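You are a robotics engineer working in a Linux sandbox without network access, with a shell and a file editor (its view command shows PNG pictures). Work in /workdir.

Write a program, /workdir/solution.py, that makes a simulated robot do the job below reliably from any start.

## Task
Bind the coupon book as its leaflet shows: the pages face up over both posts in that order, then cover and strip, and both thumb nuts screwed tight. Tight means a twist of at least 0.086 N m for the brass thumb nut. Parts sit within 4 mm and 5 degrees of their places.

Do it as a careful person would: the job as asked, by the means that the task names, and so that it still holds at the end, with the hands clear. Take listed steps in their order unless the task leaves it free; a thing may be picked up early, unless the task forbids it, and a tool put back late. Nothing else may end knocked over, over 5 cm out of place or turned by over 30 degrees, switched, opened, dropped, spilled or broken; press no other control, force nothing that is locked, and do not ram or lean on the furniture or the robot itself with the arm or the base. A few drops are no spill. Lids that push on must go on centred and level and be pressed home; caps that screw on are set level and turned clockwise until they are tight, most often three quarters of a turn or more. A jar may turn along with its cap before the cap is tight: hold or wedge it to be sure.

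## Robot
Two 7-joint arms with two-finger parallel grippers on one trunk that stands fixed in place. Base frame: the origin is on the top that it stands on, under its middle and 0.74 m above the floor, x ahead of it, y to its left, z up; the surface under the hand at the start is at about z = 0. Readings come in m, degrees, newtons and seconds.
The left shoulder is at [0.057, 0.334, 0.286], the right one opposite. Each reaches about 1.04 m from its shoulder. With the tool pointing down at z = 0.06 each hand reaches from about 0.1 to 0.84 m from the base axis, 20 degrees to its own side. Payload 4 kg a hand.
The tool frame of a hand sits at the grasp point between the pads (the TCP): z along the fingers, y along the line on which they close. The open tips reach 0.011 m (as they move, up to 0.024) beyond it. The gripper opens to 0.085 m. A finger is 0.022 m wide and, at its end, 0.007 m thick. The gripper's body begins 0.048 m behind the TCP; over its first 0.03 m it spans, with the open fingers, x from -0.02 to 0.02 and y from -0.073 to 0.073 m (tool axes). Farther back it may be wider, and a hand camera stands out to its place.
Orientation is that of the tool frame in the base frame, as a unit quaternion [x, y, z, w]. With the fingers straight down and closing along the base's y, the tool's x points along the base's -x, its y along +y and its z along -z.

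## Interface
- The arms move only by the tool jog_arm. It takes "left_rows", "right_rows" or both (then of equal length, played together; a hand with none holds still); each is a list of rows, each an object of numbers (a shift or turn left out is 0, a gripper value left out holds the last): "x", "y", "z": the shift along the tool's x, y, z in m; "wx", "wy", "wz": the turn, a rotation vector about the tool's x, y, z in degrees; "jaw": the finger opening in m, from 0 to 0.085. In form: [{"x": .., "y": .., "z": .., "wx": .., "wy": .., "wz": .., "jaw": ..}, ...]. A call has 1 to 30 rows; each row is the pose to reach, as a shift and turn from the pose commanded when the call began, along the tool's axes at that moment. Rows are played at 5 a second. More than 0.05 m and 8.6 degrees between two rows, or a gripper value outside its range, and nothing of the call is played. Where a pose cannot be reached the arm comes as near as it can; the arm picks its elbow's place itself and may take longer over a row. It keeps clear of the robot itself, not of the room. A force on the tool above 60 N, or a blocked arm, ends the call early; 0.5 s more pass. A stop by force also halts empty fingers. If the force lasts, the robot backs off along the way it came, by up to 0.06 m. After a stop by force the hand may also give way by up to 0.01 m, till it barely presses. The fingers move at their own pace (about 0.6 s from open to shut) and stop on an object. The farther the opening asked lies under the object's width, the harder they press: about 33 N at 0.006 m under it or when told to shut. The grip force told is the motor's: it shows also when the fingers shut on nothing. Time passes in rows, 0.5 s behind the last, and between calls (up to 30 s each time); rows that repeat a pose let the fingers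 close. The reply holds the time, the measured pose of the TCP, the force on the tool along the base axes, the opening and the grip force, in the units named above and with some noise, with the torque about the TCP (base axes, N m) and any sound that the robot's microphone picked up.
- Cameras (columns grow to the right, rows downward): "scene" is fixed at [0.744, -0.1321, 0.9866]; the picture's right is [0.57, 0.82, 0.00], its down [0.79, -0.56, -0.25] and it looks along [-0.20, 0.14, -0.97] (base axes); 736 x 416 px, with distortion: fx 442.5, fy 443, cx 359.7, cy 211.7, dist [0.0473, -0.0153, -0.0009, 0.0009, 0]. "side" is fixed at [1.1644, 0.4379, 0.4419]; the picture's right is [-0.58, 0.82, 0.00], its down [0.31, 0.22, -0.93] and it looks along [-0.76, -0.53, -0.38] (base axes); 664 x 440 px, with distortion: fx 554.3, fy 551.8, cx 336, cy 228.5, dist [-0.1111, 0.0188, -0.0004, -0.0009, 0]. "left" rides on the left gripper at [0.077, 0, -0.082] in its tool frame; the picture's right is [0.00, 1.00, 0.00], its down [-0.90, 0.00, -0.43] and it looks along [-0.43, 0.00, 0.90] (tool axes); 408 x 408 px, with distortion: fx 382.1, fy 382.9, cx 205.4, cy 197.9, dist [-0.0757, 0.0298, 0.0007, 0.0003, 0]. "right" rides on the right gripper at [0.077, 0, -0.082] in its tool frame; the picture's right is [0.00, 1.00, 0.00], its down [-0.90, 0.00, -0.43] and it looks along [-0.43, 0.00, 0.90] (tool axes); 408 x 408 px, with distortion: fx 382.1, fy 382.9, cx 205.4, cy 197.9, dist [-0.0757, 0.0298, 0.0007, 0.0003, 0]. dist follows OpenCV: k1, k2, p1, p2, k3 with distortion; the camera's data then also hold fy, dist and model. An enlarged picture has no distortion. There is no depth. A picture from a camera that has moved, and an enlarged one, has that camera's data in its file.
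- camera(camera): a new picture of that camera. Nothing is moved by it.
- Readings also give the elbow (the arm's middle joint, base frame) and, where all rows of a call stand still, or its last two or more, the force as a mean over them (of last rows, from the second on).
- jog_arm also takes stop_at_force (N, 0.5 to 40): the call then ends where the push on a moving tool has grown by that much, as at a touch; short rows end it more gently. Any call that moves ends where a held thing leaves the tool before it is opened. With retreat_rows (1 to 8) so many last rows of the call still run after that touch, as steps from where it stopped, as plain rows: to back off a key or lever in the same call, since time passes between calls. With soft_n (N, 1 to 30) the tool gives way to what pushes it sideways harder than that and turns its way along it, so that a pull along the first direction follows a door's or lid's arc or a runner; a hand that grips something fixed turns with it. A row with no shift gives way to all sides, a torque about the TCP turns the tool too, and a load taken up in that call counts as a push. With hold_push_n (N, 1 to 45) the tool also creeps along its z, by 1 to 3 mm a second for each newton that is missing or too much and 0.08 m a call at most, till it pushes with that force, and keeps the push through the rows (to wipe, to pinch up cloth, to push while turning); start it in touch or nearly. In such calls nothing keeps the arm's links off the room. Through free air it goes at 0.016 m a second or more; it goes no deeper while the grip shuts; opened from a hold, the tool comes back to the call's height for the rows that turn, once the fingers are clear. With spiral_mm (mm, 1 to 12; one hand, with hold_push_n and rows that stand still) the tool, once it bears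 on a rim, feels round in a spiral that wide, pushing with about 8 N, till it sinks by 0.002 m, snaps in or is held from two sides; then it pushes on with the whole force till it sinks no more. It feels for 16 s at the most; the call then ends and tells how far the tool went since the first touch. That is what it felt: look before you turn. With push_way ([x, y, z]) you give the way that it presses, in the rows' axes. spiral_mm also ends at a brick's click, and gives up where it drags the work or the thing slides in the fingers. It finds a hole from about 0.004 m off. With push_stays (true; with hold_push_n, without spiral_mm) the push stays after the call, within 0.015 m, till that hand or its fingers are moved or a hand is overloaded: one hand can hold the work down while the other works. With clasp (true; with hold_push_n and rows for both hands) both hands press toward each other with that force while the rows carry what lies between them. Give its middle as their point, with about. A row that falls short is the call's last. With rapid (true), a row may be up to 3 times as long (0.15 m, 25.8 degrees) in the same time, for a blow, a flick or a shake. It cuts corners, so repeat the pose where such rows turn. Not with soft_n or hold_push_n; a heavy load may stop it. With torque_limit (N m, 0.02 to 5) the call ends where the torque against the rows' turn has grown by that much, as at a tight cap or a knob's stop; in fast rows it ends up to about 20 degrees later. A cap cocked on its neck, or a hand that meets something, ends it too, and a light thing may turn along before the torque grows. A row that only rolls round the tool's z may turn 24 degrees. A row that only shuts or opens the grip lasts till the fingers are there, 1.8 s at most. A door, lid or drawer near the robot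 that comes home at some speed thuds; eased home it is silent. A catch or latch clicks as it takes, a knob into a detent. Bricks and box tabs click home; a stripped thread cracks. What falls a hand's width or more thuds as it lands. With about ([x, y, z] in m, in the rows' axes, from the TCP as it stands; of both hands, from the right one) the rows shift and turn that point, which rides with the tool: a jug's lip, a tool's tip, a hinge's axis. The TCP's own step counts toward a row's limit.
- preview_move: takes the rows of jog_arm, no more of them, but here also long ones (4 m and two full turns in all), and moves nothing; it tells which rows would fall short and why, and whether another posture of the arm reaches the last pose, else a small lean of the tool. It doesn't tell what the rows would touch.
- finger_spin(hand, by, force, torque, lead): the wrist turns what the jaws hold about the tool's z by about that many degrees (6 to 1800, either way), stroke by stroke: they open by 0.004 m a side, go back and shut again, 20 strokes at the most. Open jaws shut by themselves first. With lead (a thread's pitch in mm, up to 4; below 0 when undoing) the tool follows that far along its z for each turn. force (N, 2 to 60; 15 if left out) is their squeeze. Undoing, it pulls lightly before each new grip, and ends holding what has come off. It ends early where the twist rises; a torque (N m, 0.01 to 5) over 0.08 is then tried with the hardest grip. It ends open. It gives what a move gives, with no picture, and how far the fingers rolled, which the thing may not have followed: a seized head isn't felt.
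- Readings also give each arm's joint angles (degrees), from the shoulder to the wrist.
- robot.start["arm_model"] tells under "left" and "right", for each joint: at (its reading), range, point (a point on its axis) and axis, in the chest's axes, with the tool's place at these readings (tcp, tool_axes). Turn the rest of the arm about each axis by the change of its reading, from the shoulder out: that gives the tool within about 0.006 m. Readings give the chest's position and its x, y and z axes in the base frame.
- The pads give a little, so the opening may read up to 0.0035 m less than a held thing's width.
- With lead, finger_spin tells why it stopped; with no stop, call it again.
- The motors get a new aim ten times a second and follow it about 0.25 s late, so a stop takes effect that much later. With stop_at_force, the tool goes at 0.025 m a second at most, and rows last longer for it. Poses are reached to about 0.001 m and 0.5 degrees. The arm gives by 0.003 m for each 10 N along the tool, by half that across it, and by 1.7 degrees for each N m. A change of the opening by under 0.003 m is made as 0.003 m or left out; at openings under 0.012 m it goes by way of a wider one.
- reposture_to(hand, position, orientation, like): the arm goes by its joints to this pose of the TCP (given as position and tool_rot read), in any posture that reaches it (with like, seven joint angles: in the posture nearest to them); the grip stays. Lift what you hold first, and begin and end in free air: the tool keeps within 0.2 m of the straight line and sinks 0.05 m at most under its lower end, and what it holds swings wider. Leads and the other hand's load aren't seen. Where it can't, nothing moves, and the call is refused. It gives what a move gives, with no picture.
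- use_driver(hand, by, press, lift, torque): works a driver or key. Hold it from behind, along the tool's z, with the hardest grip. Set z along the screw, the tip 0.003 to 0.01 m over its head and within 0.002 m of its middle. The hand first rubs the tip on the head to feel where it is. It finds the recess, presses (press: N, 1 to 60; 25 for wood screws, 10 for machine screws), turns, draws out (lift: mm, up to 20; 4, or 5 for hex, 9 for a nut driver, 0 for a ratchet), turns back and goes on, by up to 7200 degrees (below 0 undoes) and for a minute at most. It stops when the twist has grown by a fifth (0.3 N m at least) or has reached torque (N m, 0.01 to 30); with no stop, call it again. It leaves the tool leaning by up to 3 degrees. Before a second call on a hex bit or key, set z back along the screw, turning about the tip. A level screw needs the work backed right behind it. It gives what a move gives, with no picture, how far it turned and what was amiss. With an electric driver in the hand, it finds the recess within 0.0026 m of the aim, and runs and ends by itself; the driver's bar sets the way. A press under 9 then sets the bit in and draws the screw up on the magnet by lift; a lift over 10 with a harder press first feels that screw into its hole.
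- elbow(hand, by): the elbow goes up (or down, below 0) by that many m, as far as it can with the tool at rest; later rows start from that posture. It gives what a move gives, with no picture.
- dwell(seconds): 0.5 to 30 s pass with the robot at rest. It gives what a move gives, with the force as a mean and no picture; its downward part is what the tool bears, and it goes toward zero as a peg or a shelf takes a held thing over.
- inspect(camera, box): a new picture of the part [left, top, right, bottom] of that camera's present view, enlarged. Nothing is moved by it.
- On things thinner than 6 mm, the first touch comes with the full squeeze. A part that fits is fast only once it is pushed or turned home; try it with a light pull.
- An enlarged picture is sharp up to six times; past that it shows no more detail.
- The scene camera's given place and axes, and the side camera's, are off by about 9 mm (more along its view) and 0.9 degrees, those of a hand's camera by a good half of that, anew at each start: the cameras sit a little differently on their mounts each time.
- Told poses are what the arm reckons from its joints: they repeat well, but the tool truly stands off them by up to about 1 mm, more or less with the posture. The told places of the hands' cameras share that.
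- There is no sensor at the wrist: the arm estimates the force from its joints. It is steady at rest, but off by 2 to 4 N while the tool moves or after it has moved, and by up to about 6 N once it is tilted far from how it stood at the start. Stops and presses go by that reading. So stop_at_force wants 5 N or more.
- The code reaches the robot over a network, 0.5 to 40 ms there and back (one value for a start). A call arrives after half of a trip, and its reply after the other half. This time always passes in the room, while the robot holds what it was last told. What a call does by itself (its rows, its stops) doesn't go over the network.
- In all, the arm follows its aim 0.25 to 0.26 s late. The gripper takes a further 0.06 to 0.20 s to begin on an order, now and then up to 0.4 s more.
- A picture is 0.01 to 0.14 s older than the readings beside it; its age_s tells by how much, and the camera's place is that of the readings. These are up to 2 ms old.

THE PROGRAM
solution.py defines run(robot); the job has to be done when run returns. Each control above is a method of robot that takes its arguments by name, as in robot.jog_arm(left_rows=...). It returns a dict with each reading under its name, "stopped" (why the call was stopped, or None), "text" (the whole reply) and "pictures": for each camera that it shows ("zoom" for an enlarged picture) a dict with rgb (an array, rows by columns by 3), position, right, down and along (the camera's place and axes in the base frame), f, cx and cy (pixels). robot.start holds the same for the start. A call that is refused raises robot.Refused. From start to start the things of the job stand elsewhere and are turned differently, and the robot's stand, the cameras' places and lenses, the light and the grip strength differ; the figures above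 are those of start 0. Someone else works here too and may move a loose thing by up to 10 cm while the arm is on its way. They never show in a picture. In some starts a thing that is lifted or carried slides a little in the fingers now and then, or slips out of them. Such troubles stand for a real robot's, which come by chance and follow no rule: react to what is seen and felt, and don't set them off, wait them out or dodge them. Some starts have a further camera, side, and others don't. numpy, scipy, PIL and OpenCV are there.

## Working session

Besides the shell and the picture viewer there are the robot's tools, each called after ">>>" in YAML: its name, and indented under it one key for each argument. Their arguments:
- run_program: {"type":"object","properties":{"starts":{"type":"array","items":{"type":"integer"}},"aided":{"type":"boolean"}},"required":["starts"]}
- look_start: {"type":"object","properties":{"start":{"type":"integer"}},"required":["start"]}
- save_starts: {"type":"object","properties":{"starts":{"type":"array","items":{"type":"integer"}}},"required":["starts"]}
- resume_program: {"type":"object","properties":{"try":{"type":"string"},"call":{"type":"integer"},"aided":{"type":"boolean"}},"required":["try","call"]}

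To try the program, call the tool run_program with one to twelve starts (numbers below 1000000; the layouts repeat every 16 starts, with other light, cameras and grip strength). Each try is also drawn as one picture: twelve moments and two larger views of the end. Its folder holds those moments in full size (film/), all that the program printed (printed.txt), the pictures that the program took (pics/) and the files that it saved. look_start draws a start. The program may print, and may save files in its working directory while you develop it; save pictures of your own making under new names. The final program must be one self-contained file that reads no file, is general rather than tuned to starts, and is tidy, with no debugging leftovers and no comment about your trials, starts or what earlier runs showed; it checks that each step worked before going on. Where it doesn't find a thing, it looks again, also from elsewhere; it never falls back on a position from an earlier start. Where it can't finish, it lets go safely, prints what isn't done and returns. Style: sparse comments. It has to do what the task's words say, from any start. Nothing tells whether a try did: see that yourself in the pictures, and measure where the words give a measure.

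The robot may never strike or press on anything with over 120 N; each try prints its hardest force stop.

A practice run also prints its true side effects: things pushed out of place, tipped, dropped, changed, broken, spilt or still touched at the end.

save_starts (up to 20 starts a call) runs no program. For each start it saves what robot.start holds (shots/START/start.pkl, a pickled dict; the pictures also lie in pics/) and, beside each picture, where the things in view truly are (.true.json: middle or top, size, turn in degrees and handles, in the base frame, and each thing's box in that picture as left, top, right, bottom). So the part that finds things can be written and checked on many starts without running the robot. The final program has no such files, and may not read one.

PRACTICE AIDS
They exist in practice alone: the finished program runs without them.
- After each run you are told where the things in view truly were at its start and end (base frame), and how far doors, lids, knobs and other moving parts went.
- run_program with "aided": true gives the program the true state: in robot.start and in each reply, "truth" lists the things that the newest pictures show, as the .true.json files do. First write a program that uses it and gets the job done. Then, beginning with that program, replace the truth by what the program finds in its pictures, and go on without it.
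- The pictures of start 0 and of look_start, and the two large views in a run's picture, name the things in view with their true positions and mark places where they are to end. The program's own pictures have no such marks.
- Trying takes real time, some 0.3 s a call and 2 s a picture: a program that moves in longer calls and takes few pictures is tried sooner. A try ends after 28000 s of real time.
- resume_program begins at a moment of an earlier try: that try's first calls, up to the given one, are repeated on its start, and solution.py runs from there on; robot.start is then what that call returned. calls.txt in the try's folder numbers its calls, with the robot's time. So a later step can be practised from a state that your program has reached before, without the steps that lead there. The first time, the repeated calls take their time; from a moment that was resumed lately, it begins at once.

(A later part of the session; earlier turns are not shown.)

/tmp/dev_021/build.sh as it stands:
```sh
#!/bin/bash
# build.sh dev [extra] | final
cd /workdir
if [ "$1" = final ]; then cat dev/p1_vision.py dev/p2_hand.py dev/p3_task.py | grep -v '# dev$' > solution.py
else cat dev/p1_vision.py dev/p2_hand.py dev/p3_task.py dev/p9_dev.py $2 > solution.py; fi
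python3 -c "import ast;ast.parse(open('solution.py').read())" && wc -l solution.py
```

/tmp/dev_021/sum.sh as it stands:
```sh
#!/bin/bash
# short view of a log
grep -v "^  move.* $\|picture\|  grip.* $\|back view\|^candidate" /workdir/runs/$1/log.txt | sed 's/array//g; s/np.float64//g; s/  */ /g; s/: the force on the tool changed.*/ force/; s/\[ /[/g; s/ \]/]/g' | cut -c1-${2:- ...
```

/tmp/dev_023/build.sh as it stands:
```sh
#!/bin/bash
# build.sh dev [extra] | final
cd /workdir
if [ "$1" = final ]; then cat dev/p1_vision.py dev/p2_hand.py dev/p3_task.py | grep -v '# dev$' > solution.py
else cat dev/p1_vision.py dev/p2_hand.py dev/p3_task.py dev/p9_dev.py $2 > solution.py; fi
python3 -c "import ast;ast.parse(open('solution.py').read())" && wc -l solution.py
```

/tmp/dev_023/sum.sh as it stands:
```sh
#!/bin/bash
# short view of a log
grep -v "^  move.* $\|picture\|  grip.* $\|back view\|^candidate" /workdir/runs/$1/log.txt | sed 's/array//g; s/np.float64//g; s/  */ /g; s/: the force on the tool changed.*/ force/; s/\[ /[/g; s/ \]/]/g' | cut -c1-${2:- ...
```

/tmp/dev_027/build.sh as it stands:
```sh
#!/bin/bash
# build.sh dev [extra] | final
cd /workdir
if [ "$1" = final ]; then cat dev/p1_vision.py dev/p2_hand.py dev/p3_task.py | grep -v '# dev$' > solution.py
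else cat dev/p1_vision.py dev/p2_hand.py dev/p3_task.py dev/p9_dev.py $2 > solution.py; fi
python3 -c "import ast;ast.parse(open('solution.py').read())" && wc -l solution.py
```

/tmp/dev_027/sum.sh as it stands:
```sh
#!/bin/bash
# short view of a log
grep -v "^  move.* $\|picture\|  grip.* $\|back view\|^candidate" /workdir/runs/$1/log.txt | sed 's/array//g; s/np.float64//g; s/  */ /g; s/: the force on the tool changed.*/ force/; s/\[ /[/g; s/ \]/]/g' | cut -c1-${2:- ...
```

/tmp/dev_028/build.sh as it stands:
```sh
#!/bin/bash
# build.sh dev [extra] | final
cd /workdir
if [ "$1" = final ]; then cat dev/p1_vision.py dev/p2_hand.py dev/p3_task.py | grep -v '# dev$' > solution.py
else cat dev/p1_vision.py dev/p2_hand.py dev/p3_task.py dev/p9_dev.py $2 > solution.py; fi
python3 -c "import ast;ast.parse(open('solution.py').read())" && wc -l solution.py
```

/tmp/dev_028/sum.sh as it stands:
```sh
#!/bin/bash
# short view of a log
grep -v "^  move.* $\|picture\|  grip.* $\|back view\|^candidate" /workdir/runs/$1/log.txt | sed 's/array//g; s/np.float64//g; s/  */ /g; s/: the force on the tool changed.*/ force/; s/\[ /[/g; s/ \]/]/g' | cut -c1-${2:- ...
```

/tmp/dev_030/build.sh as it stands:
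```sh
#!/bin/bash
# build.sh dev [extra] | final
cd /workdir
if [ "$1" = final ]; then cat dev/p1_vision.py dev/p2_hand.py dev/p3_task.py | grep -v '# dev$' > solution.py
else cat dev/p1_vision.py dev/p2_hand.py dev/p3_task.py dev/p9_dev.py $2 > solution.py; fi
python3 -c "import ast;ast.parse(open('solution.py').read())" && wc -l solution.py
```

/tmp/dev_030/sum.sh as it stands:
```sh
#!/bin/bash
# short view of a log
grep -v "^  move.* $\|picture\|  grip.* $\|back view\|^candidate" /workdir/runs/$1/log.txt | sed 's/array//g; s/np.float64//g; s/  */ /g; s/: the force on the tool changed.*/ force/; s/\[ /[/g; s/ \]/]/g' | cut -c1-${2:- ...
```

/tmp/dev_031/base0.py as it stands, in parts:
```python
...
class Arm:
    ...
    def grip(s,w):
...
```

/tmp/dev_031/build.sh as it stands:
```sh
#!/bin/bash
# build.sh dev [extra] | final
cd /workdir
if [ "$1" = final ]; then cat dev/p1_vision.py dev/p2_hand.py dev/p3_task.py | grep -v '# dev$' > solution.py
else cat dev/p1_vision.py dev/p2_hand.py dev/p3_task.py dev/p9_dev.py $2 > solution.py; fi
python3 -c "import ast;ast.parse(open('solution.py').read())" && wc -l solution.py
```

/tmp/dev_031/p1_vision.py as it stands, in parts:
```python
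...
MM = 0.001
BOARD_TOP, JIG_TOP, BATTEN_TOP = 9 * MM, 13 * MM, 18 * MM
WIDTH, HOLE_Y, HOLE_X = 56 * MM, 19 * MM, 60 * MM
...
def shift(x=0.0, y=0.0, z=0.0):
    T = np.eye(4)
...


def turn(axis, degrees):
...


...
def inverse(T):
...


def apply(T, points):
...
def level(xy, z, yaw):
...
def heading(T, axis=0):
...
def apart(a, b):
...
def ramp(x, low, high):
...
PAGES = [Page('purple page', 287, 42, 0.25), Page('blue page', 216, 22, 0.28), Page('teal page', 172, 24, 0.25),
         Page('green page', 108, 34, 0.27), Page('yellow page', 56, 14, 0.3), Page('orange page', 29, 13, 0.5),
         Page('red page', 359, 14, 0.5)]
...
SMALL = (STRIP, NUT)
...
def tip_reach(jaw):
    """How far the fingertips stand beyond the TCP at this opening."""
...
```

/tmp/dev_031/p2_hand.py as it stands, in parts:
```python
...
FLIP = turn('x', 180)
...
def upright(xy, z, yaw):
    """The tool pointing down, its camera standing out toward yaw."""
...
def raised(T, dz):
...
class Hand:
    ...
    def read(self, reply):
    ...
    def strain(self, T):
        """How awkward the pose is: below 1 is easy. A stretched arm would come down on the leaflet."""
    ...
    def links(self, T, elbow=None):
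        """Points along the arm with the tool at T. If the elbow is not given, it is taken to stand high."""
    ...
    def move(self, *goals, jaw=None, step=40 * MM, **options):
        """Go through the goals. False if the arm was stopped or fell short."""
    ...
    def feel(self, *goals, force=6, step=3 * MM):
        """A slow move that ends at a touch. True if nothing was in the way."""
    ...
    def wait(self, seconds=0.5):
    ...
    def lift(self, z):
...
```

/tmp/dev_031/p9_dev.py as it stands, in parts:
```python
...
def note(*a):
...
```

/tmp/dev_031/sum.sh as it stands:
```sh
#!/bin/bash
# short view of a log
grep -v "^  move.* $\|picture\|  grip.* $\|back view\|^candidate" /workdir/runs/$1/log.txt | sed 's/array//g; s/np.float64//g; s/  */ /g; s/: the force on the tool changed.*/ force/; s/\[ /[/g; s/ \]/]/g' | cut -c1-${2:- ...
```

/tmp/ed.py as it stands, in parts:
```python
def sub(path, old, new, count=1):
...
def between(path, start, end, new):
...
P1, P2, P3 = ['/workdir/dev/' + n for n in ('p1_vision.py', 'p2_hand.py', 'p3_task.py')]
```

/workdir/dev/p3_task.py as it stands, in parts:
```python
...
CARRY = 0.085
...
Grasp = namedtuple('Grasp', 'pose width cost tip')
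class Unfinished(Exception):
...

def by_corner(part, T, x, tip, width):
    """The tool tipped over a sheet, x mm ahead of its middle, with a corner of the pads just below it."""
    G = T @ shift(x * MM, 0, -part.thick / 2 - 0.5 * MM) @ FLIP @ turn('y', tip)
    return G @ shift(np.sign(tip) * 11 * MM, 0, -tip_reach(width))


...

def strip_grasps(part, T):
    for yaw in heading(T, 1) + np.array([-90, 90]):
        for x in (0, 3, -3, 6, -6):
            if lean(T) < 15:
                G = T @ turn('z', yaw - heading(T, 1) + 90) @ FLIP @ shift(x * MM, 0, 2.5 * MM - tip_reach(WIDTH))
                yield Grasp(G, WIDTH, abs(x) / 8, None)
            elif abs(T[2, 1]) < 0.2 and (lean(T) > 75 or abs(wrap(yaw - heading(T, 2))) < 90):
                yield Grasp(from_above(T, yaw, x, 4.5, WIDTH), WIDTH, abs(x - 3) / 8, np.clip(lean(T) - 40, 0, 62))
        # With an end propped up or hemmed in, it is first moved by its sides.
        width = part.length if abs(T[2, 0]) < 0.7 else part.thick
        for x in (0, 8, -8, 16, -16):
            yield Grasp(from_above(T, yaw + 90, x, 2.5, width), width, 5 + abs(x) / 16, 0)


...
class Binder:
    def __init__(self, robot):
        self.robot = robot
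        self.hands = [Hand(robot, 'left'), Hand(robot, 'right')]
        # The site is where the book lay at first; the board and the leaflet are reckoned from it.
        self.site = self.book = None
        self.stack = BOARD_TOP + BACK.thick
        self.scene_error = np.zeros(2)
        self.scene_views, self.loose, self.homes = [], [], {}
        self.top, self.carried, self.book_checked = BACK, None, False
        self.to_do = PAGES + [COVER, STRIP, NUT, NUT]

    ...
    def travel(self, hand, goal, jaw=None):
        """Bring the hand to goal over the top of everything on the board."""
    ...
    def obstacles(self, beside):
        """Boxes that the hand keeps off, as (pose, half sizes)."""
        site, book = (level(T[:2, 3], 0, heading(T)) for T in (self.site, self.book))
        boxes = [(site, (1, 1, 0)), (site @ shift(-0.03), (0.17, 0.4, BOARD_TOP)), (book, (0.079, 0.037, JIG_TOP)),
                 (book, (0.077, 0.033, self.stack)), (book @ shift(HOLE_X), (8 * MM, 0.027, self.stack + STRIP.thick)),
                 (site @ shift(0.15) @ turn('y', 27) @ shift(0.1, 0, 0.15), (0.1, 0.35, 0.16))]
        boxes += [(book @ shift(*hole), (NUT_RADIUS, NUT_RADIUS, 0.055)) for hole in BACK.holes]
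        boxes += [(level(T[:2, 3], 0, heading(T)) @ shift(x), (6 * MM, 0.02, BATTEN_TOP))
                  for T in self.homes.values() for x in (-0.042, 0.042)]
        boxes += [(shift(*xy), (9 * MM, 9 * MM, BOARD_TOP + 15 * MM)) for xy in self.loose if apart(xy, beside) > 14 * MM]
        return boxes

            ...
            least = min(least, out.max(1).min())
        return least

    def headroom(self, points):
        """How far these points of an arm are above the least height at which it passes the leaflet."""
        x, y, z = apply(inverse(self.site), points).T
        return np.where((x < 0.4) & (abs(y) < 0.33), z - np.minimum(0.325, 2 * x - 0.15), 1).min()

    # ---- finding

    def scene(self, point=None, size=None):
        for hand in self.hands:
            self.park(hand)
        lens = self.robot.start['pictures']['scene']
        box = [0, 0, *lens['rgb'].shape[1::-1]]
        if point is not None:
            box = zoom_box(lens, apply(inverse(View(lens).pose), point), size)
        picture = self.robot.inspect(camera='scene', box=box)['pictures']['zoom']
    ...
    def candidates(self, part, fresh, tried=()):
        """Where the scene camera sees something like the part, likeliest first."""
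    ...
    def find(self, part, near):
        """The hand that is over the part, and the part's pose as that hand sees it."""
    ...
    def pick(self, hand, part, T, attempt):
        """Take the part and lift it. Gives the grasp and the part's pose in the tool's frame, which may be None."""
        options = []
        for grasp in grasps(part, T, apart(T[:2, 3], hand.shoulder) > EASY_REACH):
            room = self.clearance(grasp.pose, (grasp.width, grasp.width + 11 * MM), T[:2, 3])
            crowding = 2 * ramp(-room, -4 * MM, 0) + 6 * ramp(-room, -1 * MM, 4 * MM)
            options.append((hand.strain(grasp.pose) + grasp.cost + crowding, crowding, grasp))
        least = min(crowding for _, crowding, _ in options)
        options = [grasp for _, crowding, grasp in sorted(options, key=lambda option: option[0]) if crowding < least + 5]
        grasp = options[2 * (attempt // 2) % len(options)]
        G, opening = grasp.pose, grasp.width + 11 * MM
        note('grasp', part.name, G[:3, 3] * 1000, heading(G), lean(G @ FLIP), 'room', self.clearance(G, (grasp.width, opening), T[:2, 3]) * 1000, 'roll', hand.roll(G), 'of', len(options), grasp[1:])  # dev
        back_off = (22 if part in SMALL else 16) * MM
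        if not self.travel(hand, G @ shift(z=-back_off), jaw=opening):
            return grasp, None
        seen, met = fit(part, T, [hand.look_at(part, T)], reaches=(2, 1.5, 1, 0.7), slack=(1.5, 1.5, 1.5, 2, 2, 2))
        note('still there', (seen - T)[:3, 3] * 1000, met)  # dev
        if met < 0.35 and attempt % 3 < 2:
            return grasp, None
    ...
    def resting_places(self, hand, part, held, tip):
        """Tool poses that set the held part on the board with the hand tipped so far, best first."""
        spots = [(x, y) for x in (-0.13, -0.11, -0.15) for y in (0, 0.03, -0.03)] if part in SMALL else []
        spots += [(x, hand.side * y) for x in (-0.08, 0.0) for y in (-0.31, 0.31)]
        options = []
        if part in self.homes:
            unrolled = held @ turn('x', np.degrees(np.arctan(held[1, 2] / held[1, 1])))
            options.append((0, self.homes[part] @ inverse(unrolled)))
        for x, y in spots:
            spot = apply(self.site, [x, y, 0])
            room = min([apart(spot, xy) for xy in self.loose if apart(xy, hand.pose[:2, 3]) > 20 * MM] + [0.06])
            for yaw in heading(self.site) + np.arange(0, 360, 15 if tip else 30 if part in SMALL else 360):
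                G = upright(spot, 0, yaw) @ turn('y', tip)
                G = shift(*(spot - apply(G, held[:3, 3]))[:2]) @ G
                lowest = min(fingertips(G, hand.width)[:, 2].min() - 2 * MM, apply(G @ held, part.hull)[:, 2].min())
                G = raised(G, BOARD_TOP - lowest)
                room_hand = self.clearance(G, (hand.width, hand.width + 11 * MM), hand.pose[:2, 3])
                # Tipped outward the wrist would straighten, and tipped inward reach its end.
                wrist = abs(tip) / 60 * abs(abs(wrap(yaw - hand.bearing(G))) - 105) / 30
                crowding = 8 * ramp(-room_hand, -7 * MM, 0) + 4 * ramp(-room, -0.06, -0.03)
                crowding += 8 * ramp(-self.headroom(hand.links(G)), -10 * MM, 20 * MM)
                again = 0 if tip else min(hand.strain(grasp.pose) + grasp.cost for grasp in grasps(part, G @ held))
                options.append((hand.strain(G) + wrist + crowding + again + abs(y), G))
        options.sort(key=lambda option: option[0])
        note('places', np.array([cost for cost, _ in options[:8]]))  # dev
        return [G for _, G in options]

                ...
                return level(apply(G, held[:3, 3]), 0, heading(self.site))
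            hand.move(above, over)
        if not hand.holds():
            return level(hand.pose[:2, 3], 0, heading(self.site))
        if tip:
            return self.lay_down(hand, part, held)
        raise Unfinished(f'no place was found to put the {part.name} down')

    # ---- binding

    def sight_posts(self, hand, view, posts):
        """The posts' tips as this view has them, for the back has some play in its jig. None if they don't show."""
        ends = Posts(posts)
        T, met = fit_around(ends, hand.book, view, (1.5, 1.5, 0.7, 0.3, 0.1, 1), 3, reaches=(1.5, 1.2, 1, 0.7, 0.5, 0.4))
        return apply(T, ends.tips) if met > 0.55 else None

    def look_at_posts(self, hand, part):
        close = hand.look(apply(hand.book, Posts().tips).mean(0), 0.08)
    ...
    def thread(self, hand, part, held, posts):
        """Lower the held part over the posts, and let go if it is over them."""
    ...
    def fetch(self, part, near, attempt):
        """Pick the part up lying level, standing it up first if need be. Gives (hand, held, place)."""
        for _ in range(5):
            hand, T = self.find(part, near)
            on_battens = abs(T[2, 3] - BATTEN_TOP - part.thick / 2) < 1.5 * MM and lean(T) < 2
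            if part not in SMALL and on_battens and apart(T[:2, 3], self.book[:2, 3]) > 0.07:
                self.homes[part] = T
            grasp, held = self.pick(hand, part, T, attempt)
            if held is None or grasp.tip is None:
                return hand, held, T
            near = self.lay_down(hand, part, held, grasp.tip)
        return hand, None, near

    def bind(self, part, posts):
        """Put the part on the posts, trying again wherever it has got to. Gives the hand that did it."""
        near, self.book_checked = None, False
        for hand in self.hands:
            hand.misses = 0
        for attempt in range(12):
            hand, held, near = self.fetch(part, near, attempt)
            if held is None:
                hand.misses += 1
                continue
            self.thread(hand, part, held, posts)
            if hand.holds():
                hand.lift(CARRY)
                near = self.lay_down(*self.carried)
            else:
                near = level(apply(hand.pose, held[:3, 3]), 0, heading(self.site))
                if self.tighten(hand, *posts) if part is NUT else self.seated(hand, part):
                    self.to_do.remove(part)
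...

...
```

```bash
cd /workdir && cat > /tmp/e2.py <<'E'
exec(open('/tmp/ed.py').read())
between(P3, 'def by_corner(', 'def strip_grasps', '''def by_corner(part, T, x, depth, tip, width):
    """The tool tipped over a sheet, a corner of its pads x mm ahead of the middle and depth mm under the sheet."""
    G = T @ shift(x * MM, 0, -part.thick / 2 - depth * MM) @ FLIP @ turn('y', tip)
    return G @ shift(np.sign(tip) * 11 * MM, 0, -tip_reach(width))


def sheet_grasps(part, T):
    for x in (46, 40, 32, 22):
        G = T @ shift(x * MM, 0, part.thick / 2 + tip_reach(WIDTH) - 7.5 * MM) @ FLIP
        yield Grasp(G, WIDTH, abs(x - 46) / 20, None)
    # A sheet that lies flat is only caught by the corners of the pads.
    for depth, tip in itertools.product((3.5, 0.5), (17, -15)):
        cost = 1.5 + (tip < 0) / 4 + (depth < 1) / 2
        for x in (48, 38, 25, 10):
            yield Grasp(by_corner(part, T, x, depth, tip, WIDTH), WIDTH, cost + (48 - x) / 20, None)
        for x in (-20, -40, -55):
            yield Grasp(by_corner(part, T, x, depth, tip, WIDTH), WIDTH, cost + 2 - x / 100, 0)
    # One that slopes down to a long edge is taken between level fingers, at the height of that edge.
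    roll = np.arctan2(T[2, 1], T[2, 2])
    low = raised(T, -abs(T[2, 1]) * WIDTH / 2) @ turn('x', -np.degrees(roll))
    width = WIDTH * np.cos(roll) + part.thick * abs(np.sin(roll))
    for x, tip in itertools.product((0, 15, -15, 30, 48, -48) if abs(roll) > 0.06 else (), (17, -15)):
        yield Grasp(by_corner(part, low, x, 0.5, tip, width), width, 2.5 + abs(x) / 40, 0)


''')
sub(P3, "self.scene_views, self.loose, self.homes = [], [], {}", "self.scene_views, self.loose, self.neighbours, self.homes = [], [], [], {}")
sub(P3, '''        boxes += [(shift(*xy), (9 * MM''', '''        boxes += [(level(T[:2, 3], 0, heading(T)), (0.072, 0.031, BATTEN_TOP + 3 * MM)) for T in self.neighbours]
        boxes += [(shift(*xy), (9 * MM''')
sub(P3, '''        options = [grasp for _, crowding, grasp in sorted(options, key=lambda option: option[0]) if crowding < least + 5]
        grasp = options[2 * (attempt // 2) % len(options)]
''', '''        margin, choice = (5, attempt // 2) if part in SMALL else (2.5, attempt)
        options.sort(key=lambda option: option[0])
        options = [grasp for _, crowding, grasp in options if crowding < least + margin]
        grasp = options[2 * choice % len(options)]
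''')
sub(P3, '''            unrolled = held @ turn('x', np.degrees(np.arctan(held[1, 2] / held[1, 1])))
            options.append((0, self.homes[part] @ inverse(unrolled)))
''', '''            unrolled = held @ turn('x', np.degrees(np.arctan(held[1, 2] / held[1, 1])))
            G = self.homes[part] @ inverse(unrolled)
            options.append((self.awkward(hand, G), G))
''')
sub(P3, '''                crowding += 8 * ramp(-self.headroom(hand.links(G)), -10 * MM, 20 * MM)
''', '')
sub(P3, "options.append((hand.strain(G) + wrist + crowding + again + abs(y), G))", "options.append((self.awkward(hand, G) + wrist + crowding + again + abs(y), G))")
sub(P3, '''    # ---- finding
''', '''    def awkward(self, hand, T):
        return hand.strain(T) + 8 * ramp(-self.headroom(hand.links(T)), -10 * MM, 20 * MM)

    # ---- finding
''')
sub(P3, '''    # ---- binding
''', '''    def drag(self, part, near):
        """Slide a hemmed-in sheet, with the fingertips on its face, toward the free ground behind the book."""
        hand, T = self.find(part, near)
        spot = min(apply(T, [[x, 0, part.thick / 2] for x in (-0.05, 0.05)]), key=lambda point: point @ self.book[:3, 0])
        x, y, _ = apply(inverse(self.book), spot)
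        back = self.book[:3, 0] * -np.clip(x + 0.125, 0, 0.08)
        aside = self.book[:3, 1] * -np.clip(y, -0.025, 0.025)
        press = upright(spot, spot[2] + tip_reach(0), heading(self.book))
        note('drag', part.name, x * 1000, y * 1000, T[:3, 3] * 1000, heading(T), back * 1000, aside * 1000)  # dev
        if self.travel(hand, raised(press, 15 * MM), jaw=0.0):
            hand.feel(raised(press, -4 * MM))
            hand.move(raised(hand.aim, -2 * MM))
            for leg in (back, aside):
                hand.feel(shift(*leg) @ hand.aim, force=14, step=5 * MM)
        hand.lift(CARRY)
        return shift(*(hand.aim - press)[:2, 3]) @ T

    # ---- binding
''')
sub(P3, '''            if part not in SMALL and on_battens and apart(T[:2, 3], self.book[:2, 3]) > 0.07:
                self.homes[part] = T
''', '''            self.neighbours = []
            if part not in SMALL and on_battens and apart(T[:2, 3], self.book[:2, 3]) > 0.07:
                self.homes[part] = T
            elif part not in SMALL:
                seen = [self.candidates(other, False) for other in self.to_do[1:] if other not in SMALL]
                self.neighbours = [places[0] for places in seen if places]
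''')
between(P3, "        near, self.book_checked = None, False", "            self.thread(hand, part, held, posts)", '''        near, fumbles, self.book_checked = None, 0, False
        for hand in self.hands:
            hand.misses = 0
        for attempt in range(12 if part in SMALL else 16):
            if fumbles == 3 and part not in SMALL:
                near, fumbles = self.drag(part, near), 0
            hand, held, near = self.fetch(part, near, attempt if part in SMALL else fumbles)
            fumbles = fumbles + 1 if held is None else 0
            if held is None:
                hand.misses += 1
                continue
''')
E
python3 /tmp/e2.py && cat > dev/x7.py <<'E'


_thread = Binder.thread
def _dropping(self, hand, part, held, posts):
    rng = self.__dict__.setdefault('rng', np.random.default_rng(int(self.robot.start['pictures']['scene']['rgb'].sum()) % 100000))
    done = self.__dict__.setdefault('done', set())
    if part not in SMALL and part.name not in done:
        done.add(part.name)
        x, y, _ = apply(inverse(self.book), (hand.pose @ held)[:3, 3])
        goal = self.book @ shift(rng.uniform(-0.03, 0.02), np.sign(y) * rng.uniform(0.06, 0.075), 0.05) @ turn('z', rng.uniform(-3, 3))
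        self.travel(hand, goal @ inverse(held))
        note('INJECT channel drop', part.name, apply(inverse(self.book), goal[:3, 3]) * 1000)
        hand.grip(part.width + 8 * MM); hand.wait(); hand.move(raised(hand.aim, 0.03)); hand.grip(part.width - 6 * MM)
    return _thread(self, hand, part, held, posts)
Binder.thread = _dropping
_bind = Binder.bind
def _sheets_only(self, part, posts):
    if part is PAGES[2]:
        raise Unfinished('test ends here')
    return _bind(self, part, posts)
Binder.bind = _sheets_only
E
dev/build.sh dev dev/x7.py
```

```text
1619 solution.py
```

>>> run_program:
  starts: [2002,412333,2007,2012]

```text
start 2002: the program ran to its end; ended at 721 s after 350 calls; force stops 0; side effects: none; picture: runs/035_start2002/film.png
truly, at the start (base frame, m): purple coupon page middle [0.389, 0.225, 0.019], turned 88.0 degrees; blue coupon page middle [0.555, -0.12, 0.019], turned 93.0 degrees; teal coupon page middle [0.556, 0.32, 0.019], turned 92.0 degrees; green coupon page middle [0.388, -0.025, 0.019], turned 87.0 degrees; yellow coupon page middle [0.556, 0.225, 0.019], turned 87.0 degrees; orange coupon page middle [0.388, -0.12, 0.019], turned 92.0 degrees; red coupon page middle [0.389, 0.32, 0.019], turned 93.0 degrees; cream heart cover middle [0.552, -0.025, 0.02], turned 92.0 degrees; walnut binding strip middle [0.628, 0.089, 0.013], turned 73.0 degrees; brass thumb nut middle [0.543, 0.127, 0.015], turned -4.0 degrees; brass thumb nut middle [0.564, 0.41, 0.015], turned 165.0 degrees; coupon book leaflet middle [0.176, 0.037, 0.133], turned 95.0 degrees; coupon book back middle [0.44, 0.1, 0.027], turned 90.0 degrees; coupon book board middle [0.47, 0.1, 0.009], turned 90.0 degrees
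truly, at the end (base frame, m): purple coupon page middle [0.443, 0.1, 0.013], turned 90.0 degrees; blue coupon page middle [0.518, 0.036, 0.01], turned 94.0 degrees; teal coupon page middle [0.556, 0.32, 0.019], turned 92.0 degrees; green coupon page middle [0.408, -0.009, 0.019], turned 77.0 degrees; yellow coupon page middle [0.556, 0.225, 0.019], turned 87.0 degrees; orange coupon page middle [0.388, -0.12, 0.019], turned 92.0 degrees; red coupon page middle [0.389, 0.32, 0.019], turned 93.0 degrees; cream heart cover middle [0.556, -0.007, 0.019], turned 107.0 degrees; walnut binding strip middle [0.628, 0.089, 0.013], turned 73.0 degrees; brass thumb nut middle [0.543, 0.127, 0.015], turned -4.0 degrees; brass thumb nut middle [0.564, 0.41, 0.015], turned 165.0 degrees
Stopped: the blue page would not go over the posts
Not bound: blue page, teal page, green page, yellow page, orange page, red page, cover, strip, nut, nut

start 412333: the program ran to its end; ended at 672 s after 329 calls; force stops 0; side effects: none; picture: runs/035_start412333/film.png
truly, at the start (base frame, m): purple coupon page middle [0.504, 0.167, 0.019], turned 43.0 degrees; blue coupon page middle [0.379, -0.195, 0.019], turned 48.0 degrees; teal coupon page middle [0.69, 0.116, 0.019], turned 47.0 degrees; green coupon page middle [0.328, -0.01, 0.019], turned 42.0 degrees; yellow coupon page middle [0.622, 0.049, 0.019], turned 42.0 degrees; orange coupon page middle [0.261, -0.077, 0.019], turned 47.0 degrees; red coupon page middle [0.572, 0.235, 0.019], turned 48.0 degrees; cream heart cover middle [0.443, -0.125, 0.02], turned 47.0 degrees; walnut binding strip middle [0.515, -0.065, 0.013], turned -123.0 degrees; brass thumb nut middle [0.294, -0.231, 0.015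], turned 116.0 degrees; brass thumb nut middle [0.578, -0.081, 0.015], turned 41.0 degrees; coupon book leaflet middle [0.275, 0.237, 0.133], turned 40.0 degrees; coupon book back middle [0.453, 0.042, 0.027], turned 45.0 degrees; coupon book board middle [0.474, 0.021, 0.009], turned 45.0 degrees
truly, at the end (base frame, m): purple coupon page middle [0.457, 0.041, 0.013], turned 46.0 degrees; blue coupon page middle [0.463, -0.058, 0.01], turned 45.0 degrees; teal coupon page middle [0.69, 0.117, 0.019], turned 47.0 degrees; green coupon page middle [0.334, 0.002, 0.019], turned 44.0 degrees; yellow coupon page middle [0.623, 0.049, 0.019], turned 42.0 degrees; orange coupon page middle [0.261, -0.076, 0.019], turned 47.0 degrees; red coupon page middle [0.572, 0.235, 0.019], turned 48.0 degrees; cream heart cover middle [0.459, -0.112, 0.019], turned 65.0 degrees; walnut binding strip middle [0.538, -0.044, 0.013], turned -129.0 degrees; brass thumb nut middle [0.295, -0.23, 0.015], turned 116.0 degrees; brass thumb nut middle [0.579, -0.08, 0.015], turned 41.0 degrees; coupon book leaflet middle [0.275, 0.237, 0.133], turned 40.0 degrees; old order card middle [-0.025, 0.548, 0.161], turned 48.0 degrees
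Stopped: the blue page would not go over the posts
Not bound: blue page, teal page, green page, yellow page, orange page, red page, cover, strip, nut, nut

start 2007: the program ran to its end; ended at 579 s after 304 calls; force stops 0; side effects: none; picture: runs/035_start2007/film.png
truly, at the start (base frame, m): purple coupon page middle [0.328, 0.01, 0.019], turned 133.0 degrees; blue coupon page middle [0.69, -0.116, 0.019], turned 138.0 degrees; teal coupon page middle [0.379, 0.195, 0.019], turned 137.0 degrees; green coupon page middle [0.505, -0.167, 0.019], turned 132.0 degrees; yellow coupon page middle [0.446, 0.128, 0.019], turned 132.0 degrees; orange coupon page middle [0.572, -0.234, 0.019], turned 137.0 degrees; red coupon page middle [0.26, 0.077, 0.019], turned 138.0 degrees; cream heart cover middle [0.62, -0.051, 0.02], turned 137.0 degrees; walnut binding strip middle [0.527, 0.085, 0.013], turned 83.0 degrees; brass thumb nut middle [0.762, -0.119, 0.015], turned -37.0 degrees; brass thumb nut middle [0.573, -0.019, 0.015], turned 95.0 degrees; sleeved sticker pack middle [0.279, -0.852, 0.162], turned 135.0 degrees; sleeved sticker pack middle [0.195, -0.767, 0.162], turned 135.0 degrees; coupon book board middle [0.474, -0.021, 0.009], turned 135.0 degrees
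truly, at the end (base frame, m): purple coupon page middle [0.456, -0.039, 0.013], turned 135.0 degrees; blue coupon page middle [0.455, -0.039, 0.015], turned 135.0 degrees; teal coupon page middle [0.379, 0.195, 0.019], turned 137.0 degrees; green coupon page middle [0.512, -0.176, 0.019], turned 129.0 degrees; yellow coupon page middle [0.446, 0.128, 0.019], turned 132.0 degrees; orange coupon page middle [0.572, -0.234, 0.019], turned 137.0 degrees; red coupon page middle [0.261, 0.077, 0.019], turned 137.0 degrees; cream heart cover middle [0.624, -0.055, 0.02], turned 131.0 degrees; walnut binding strip middle [0.528, 0.085, 0.013], turned 83.0 degrees; brass thumb nut middle [0.762, -0.119, 0.015], turned -37.0 degrees; brass thumb nut middle [0.607, 0.022, 0.015], turned 96.0 degrees; coupon book leaflet middle [0.26, -0.226, 0.133], turned 133.0 degrees; sleeved sticker pack middle [0.195, -0.767, 0.162], turned 135.0 degrees; sleeved sticker pack middle [0.279, -0.852, 0.162], turned 135.0 degrees
Stopped: test ends here
Not bound: teal page, green page, yellow page, orange page, red page, cover, strip, nut, nut

start 2012: the program ran to its end; ended at 639 s after 332 calls; force stops 0; side effects: none; picture: runs/035_start2012/film.png
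truly, at the start (base frame, m): purple coupon page middle [0.389, 0.025, 0.019], turned 88.0 degrees; blue coupon page middle [0.555, -0.32, 0.019], turned 93.0 degrees; teal coupon page middle [0.556, 0.12, 0.019], turned 92.0 degrees; green coupon page middle [0.388, -0.225, 0.019], turned 87.0 degrees; yellow coupon page middle [0.556, 0.025, 0.019], turned 87.0 degrees; orange coupon page middle [0.388, -0.32, 0.019], turned 92.0 degrees; red coupon page middle [0.389, 0.12, 0.019], turned 93.0 degrees; cream heart cover middle [0.552, -0.225, 0.02], turned 92.0 degrees; walnut binding strip middle [0.617, -0.042, 0.013], turned -8.0 degrees; brass thumb nut middle [0.621, -0.392, 0.015], turned -2.0 degrees; brass thumb nut middle [0.543, -0.158, 0.015], turned -108.0 degrees; coupon book back middle [0.44, -0.1, 0.027], turned 90.0 degrees; coupon book board middle [0.47, -0.1, 0.009], turned 90.0 degrees; coupon book leaflet middle [0.176, -0.064, 0.133], turned 90.0 degrees
truly, at the end (base frame, m): purple coupon page middle [0.442, -0.1, 0.013], turned 90.0 degrees; blue coupon page middle [0.443, -0.101, 0.015], turned 90.0 degrees; teal coupon page middle [0.556, 0.12, 0.019], turned 92.0 degrees; green coupon page middle [0.388, -0.231, 0.019], turned 92.0 degrees; yellow coupon page middle [0.556, 0.025, 0.019], turned 87.0 degrees; orange coupon page middle [0.388, -0.32, 0.019], turned 92.0 degrees; red coupon page middle [0.389, 0.12, 0.019], turned 93.0 degrees; cream heart cover middle [0.553, -0.23, 0.02], turned 90.0 degrees; walnut binding strip middle [0.617, -0.042, 0.013], turned -8.0 degrees; brass thumb nut middle [0.621, -0.392, 0.015], turned -2.0 degrees; brass thumb nut middle [0.59, -0.154, 0.015], turned -100.0 degrees
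Stopped: test ends here
Not bound: teal page, green page, yellow page, orange page, red page, cover, strip, nut, nut
```

```bash
cd /workdir; for s in 2002 412333; do echo == $s; dev/sum.sh 035_start$s 150 | grep -v "^sheet\|^around\|^held\|^sunk\|^book\|preview\|^places\|^still\|^mount" | sed 's/ miss .* F / F /; s/ q \[.*\] / /' | head -120; done
```

```text
== 2002
back candidate [434. 100. 10.5] 180.0 [1, 1, 1]
grasp purple page [344.67 226.33 33.05] 177.681 0.08 room 5.099 roll -18.202 of 25 (0.056, 0.3, None)
INJECT channel drop purple page [-2.45 -69.67 50.]
seated purple page [-1.45 -71.64 -3.58 0.06 -71.67 -3.59] 0.29
grasp purple page [394.73 170.9 23.01] 177.479 0.451 room -6.939 roll -23.259 of 32 (0.056, 0.0, None)
 move left [394.92 170.82 20.25] F [-1.3, 0.0, 2.8] jaw 0.067 0.0 170.2
touched early 8.551
grasp purple page [400.59 170.73 23.2] 177.465 0.415 room -6.902 roll -22.881 of 32 (0.056, 0.3, None)
 move left [400.63 170.88 20.44] F [-2.5, 0.1, 0.9] jaw 0.067 0.0 187.7 
touched early 5.954
grasp purple page [408.22 170.33 30.48] 177.408 15.38 room -2.375 roll -22.455 of 32 (0.056, 2.75, None)
seated purple page [-0.66 -0.07 -0.35 -0.72 -0.07 -0.28] 0.177
grasp blue page [505.28 -122.54 32.94] -176.957 0.053 room 7.995 roll -22.211 of 32 (0.056, 0.0, None)
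INJECT channel drop blue page [-0.57 74.09 50.]
seated blue page [1.62 72.74 -2.98 2.11 71.9 4.96] 12.067
grasp blue page [391.74 30.12 29.83] 179.01 12.238 room -6.366 roll -41.166 of 44 (0.056, 0.0, None)
 move left [391.94 29.3 27.13] F [-1.8, -1.1, 1.8] jaw 0.068 0.3 305.4 sto
touched early 9.316
grasp blue page [473.09 30.04 37.27] 175.321 20.48 room -2.048 roll -35.061 of 13 (0.056, 4.4, 0)
 grip 0.05 -> 0.05 0.0 [-1.4, -2.0, 0.4] stopped in row 1 (left hand): the held thing left the tool; the commanded pose is now the measured one
grasp blue page [384.59 30.86 33.65] 175.981 20.434 room -4.587 roll -48.546 of 44 (0.056, 1.5, None)
 move right [383.78 30.49 31.06] F [-0.1, -1.4, 2.6] jaw 0.067 0.1 358.8 
touched early 6.245
drag blue page -47.032 73.476 [437.19 26.98 16.23] 179.606 [77.97 0.19 -0.] [-0.06 25. -0.]
grasp blue page [405.98 39.06 26.68] 178.266 1.96 room -13.86 roll -48.614 of 32 (0.056, 0.0, None)
 move right [405.71 38.8 23.92] F [-0.9, -0.6, 2.0] jaw 0.068 0.7 397.3 st
touched early 8.283
grasp blue page [420.27 38.58 26.61] 177.872 2.086 room -13.691 roll -37.025 of 32 (0.056, 0.7, None)
 move left [420.44 38.24 23.85] F [-1.5, -1.3, 1.1] jaw 0.068 0.6 428.4 
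touched early 8.644
grasp blue page [400.12 39.25 31.29] 177.379 18.174 room -11.526 roll -38.551 of 32 (0.056, 1.5, None)
 move left [398.74 39.17 28.67] F [-1.3, -0.1, 2.9] jaw 0.068 0.2 445.1
touched early 6.685
drag blue page -61.388 64.777 [451.54 37.18 12.15] 178.142 [63.61 0.16 -0.] [-0.06 25. -0.]
 move right [501.52 35.58 32.93] F [-1.3, 0.5, 2.0] jaw 0.0 16.9 465.4 
grasp blue page [426.36 40.35 22.86] 175.671 0.769 room -18.801 roll -49.709 of 32 (0.056, 0.0, None)
 move right [425.98 40.66 20.09] F [-1.1, -0.5, 1.2] jaw 0.067 0.1 493.8
touched early 12.602
grasp blue page [440. 39.57 24.2] 175.507 0.263 room -14.015 roll -48.779 of 32 (0.056, 0.7, None)
 move right [439.96 39.84 21.44] F [0.0, -0.3, 2.5] jaw 0.068 0.8 512.1
touched early 9.767
grasp blue page [420.05 41.31 29.38] 175.204 17.487 room -14.095 roll -34.123 of 32 (0.056, 1.5, None)
 move left [419.28 41.45 26.74] F [-0.7, -0.3, 2.5] jaw 0.068 0.3 542.4 sto
touched early 7.926
drag blue page -82.318 67.386 [472.63 37.25 10.3] 175.152 [42.68 0.11 -0.] [-0.06 25. -0.]
 move left [522.46 33.03 31.78] F [-0.3, -0.4, 0.4] jaw 0.0 11.4 551.0 st
grasp blue page [457.94 31.78 22.71] -176.654 0.863 room -18.639 roll -40.359 of 32 (0.056, 0.0, None)
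 move left [458.23 31.95 19.95] F [-3.5, 0.7, 1.3] jaw 0.068 0.4 573.7
touched early 14.345
grasp blue page [472.01 32.93 23.05] -176.449 0.599 room -18.493 roll -37.927 of 32 (0.056, 0.7, None)
 move right [472.06 32.85 20.29] F [-0.3, -0.5, 1.3] jaw 0.068 0.5 6
touched early 11.915
grasp blue page [451.53 31.38 27.65] -176.228 16.775 room -15.995 roll -39.111 of 32 (0.056, 1.5, None)
 move right [450.5 31.56 25.01] F [0.5, -0.4, 2.3] jaw 0.068 0.3 618.5 st
touched early 10.427
drag blue page -114.318 62.775 [504.54 34.83 9.81] -176.686 [10.68 0.03 -0.] [-0.06 25. -0.]
grasp blue page [468.49 32.38 23.3] -176.336 0.412 room -17.826 roll -39.903 of 32 (0.056, 0.0, None)
 move left [468.64 32.58 20.54] F [-2.4, 1.2, 3.3] jaw 0.068 0.7 663.2 s
touched early 11.659
grasp blue page [482.44 33.33 23.43] -176.44 0.293 room -17.863 roll -38.81 of 32 (0.056, 0.7, None)
 move left [482.33 33.42 20.67] F [-3.5, 0.1, 0.8] jaw 0.068 0.6 681.4 s
touched early 10.632
grasp blue page [461.25 31.5 27.57] -175.777 16.938 room -16.546 roll -38.206 of 32 (0.056, 1.5, None)
 move right [460.77 31.54 24.93] F [0.4, 0.3, 2.1] jaw 0.068 1.0 712.3 s
touched early 8.161
== 412333
back candidate [454. 28. 10.5] 138.0 [1, 1, 1]
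grasp purple page [475.5 200.08 32.76] 133.002 0.106 room 5.661 roll 29.253 of 25 (0.056, 0.3, None)
INJECT channel drop purple page [-23.94 -70.93 50.]
seated purple page [-23.59 -70.63 -3.27 -23.17 -70.63 -3.4] 0.203
grasp purple page [482.28 113.76 30.76] 134.454 17.025 room -2.153 roll 18.191 of 32 (0.056, 2.0, None)
seated purple page [-0.53 0.22 -0.01 -0.33 0.22 0.23] 0.395
grasp blue page [342.12 -160.97 33.19] 137.834 0.164 room 7.984 roll -73.419 of 32 (0.056, 0.0, None)
INJECT channel drop blue page [-24.06 73.35 50.]
seated blue page [-22.01 72.82 -2. -22.73 72.16 5.02] 10.659
grasp blue page [387.61 10.5 29.22] 136.076 10.626 room -6.362 roll -0.534 of 44 (0.056, 0.0, None)
 move left [387.09 10.18 26.5] F [-1.6, 0.4, 2.8] jaw 0.067 0.1 258.9 st
touched early 6.105
grasp blue page [383.06 16.01 37.23] 132.624 20.472 room -2.82 roll -91.055 of 44 (0.056, 2.0, None)
grasp blue page [386.77 20.96 33.86] 129.397 20.175 room -6.99 roll -94.445 of 44 (0.056, 1.5, None)
 move right [386.22 21.36 31.27] F [0.9, 2.0, 1.3] jaw 0.067 0.5 309.6 
touched early 8.49
drag blue page -70.873 68.421 [420.08 -19.73 15.97] 132.627 [38.03 -38.52 -0.] [17.79 17.56 -0.]
grasp blue page [392.66 17.73 22.72] 130.487 0.354 room -10.518 roll -95.852 of 32 (0.056, 0.0, None)
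 move right [392.36 17.86 19.96] F [-0.2, 1.0, 2.4] jaw 0.068 1.1 34
touched early 12.743
grasp blue page [402.67 7.59 21.92] 130.653 0.718 room -11.521 roll 5.992 of 32 (0.056, 0.7, None)
 move left [402.3 7.52 19.16] F [-1.4, -0.2, 1.6] jaw 0.067 0.2 377.
touched early 12.545
grasp blue page [389.84 24.32 27.93] 131.142 17.107 room -8.63 roll 5.9 of 32 (0.056, 1.5, None)
 move left [388.63 25.02 25.29] F [0.3, 0.7, 3.8] jaw 0.067 0.0 395.8 stopp
touched early 8.88
drag blue page -71.004 63.858 [424.55 -15.61 9.54] 131.113 [37.94 -38.42 -0.] [17.79 17.56 -0.]
 move left [457.42 -53.29 31.18] F [-1.9, -0.4, 3.2] jaw 0.0 26.5 404.8 
grasp blue page [416.82 -14.3 23.93] 136.777 0.537 room -10.992 roll -84.843 of 32 (0.056, 0.0, None)
 move right [416.45 -14.25 21.17] F [1.9, 0.1, 3.8] jaw 0.068 1.2 440.4
touched early 11.325
grasp blue page [426.59 -24.07 23.76] 136.779 0.058 room -7.65 roll -83.203 of 32 (0.056, 0.7, None)
 move right [426.52 -24.03 21.] F [0.0, 1.2, 3.3] jaw 0.067 0.2 459.5 
touched early 8.804
grasp blue page [412.51 -9.75 28.06] 136.915 17.067 room -9.462 roll -1.002 of 32 (0.056, 1.5, None)
 move left [411.56 -8.66 25.42] F [0.4, 0.1, 6.1] jaw 0.068 0.6 489.8 s
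touched early 7.824
drag blue page -111.159 60.993 [451.14 -45.71 9.91] 136.937 [9.72 -9.85 -0.] [17.79 17.56 -0.]
 move left [487.67 -79.85 31.48] F [0.0, 0.4, 2.0] jaw 0.0 27.1 498.4 s
grasp blue page [424.17 -22.72 23.33] 138.754 0.169 room -8.082 roll -2.927 of 32 (0.056, 0.0, None)
 move left [423.57 -22.52 20.57] F [-1.8, 1.0, 3.4] jaw 0.068 0.4 521.3 
touched early 9.831
grasp blue page [433.66 -32.31 23.69] 138.572 0.198 room -10.959 roll -80.122 of 32 (0.056, 0.7, None)
 move right [433.47 -32.05 20.92] F [2.5, 0.0, 2.0] jaw 0.067 0.5 550
touched early 10.177
grasp blue page [418.11 -18.86 27.8] 138.75 16.942 room -8.204 roll -82.481 of 32 (0.056, 1.5, None)
 move right [417.43 -18.11 25.16] F [-0.6, -0.5, 1.7] jaw 0.067 0.0 567.1
touched early 3.318
 grip 0.05 -> 0.05 0.1 [-0.6, 2.6, 1.5] stopped in row 1 (right hand): the held thing left the tool; the commanded pose is now the measured one
drag blue page -121.192 64.485 [458.09 -52.91 9.7] 133.065 [2.68 -2.71 -0.] [17.79 17.56 -0.]
 move left [492.24 -89.44 31.37] F [-0.1, -1.0, 4.3] jaw 0.0 27.3 592.2 
grasp blue page [429.46 -22.16 23.85] 135.022 0.193 room -9.318 roll 1.26 of 32 (0.056, 0.0, None)
 move left [429.12 -22.01 21.09] F [-2.3, 0.0, 2.5] jaw 0.067 0.4 614.
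touched early 9.313
grasp blue page [439.41 -32.23 23.54] 135.064 0.455 room -9.912 roll 1.174 of 32 (0.056, 0.7, None)
 move left [439.27 -31.98 20.78] F [-0.6, 0.8, 2.1] jaw 0.067 0.3 632.3
touched early 10.419
grasp blue page [423.84 -17.98 28.02] 134.827 17.066 room -7.594 roll -85.863 of 32 (0.056, 1.5, None)
 move right [423.08 -17.68 25.38] F [-1.2, 1.7, 2.2] jaw 0.067 1.1 663
touched early 6.343
```

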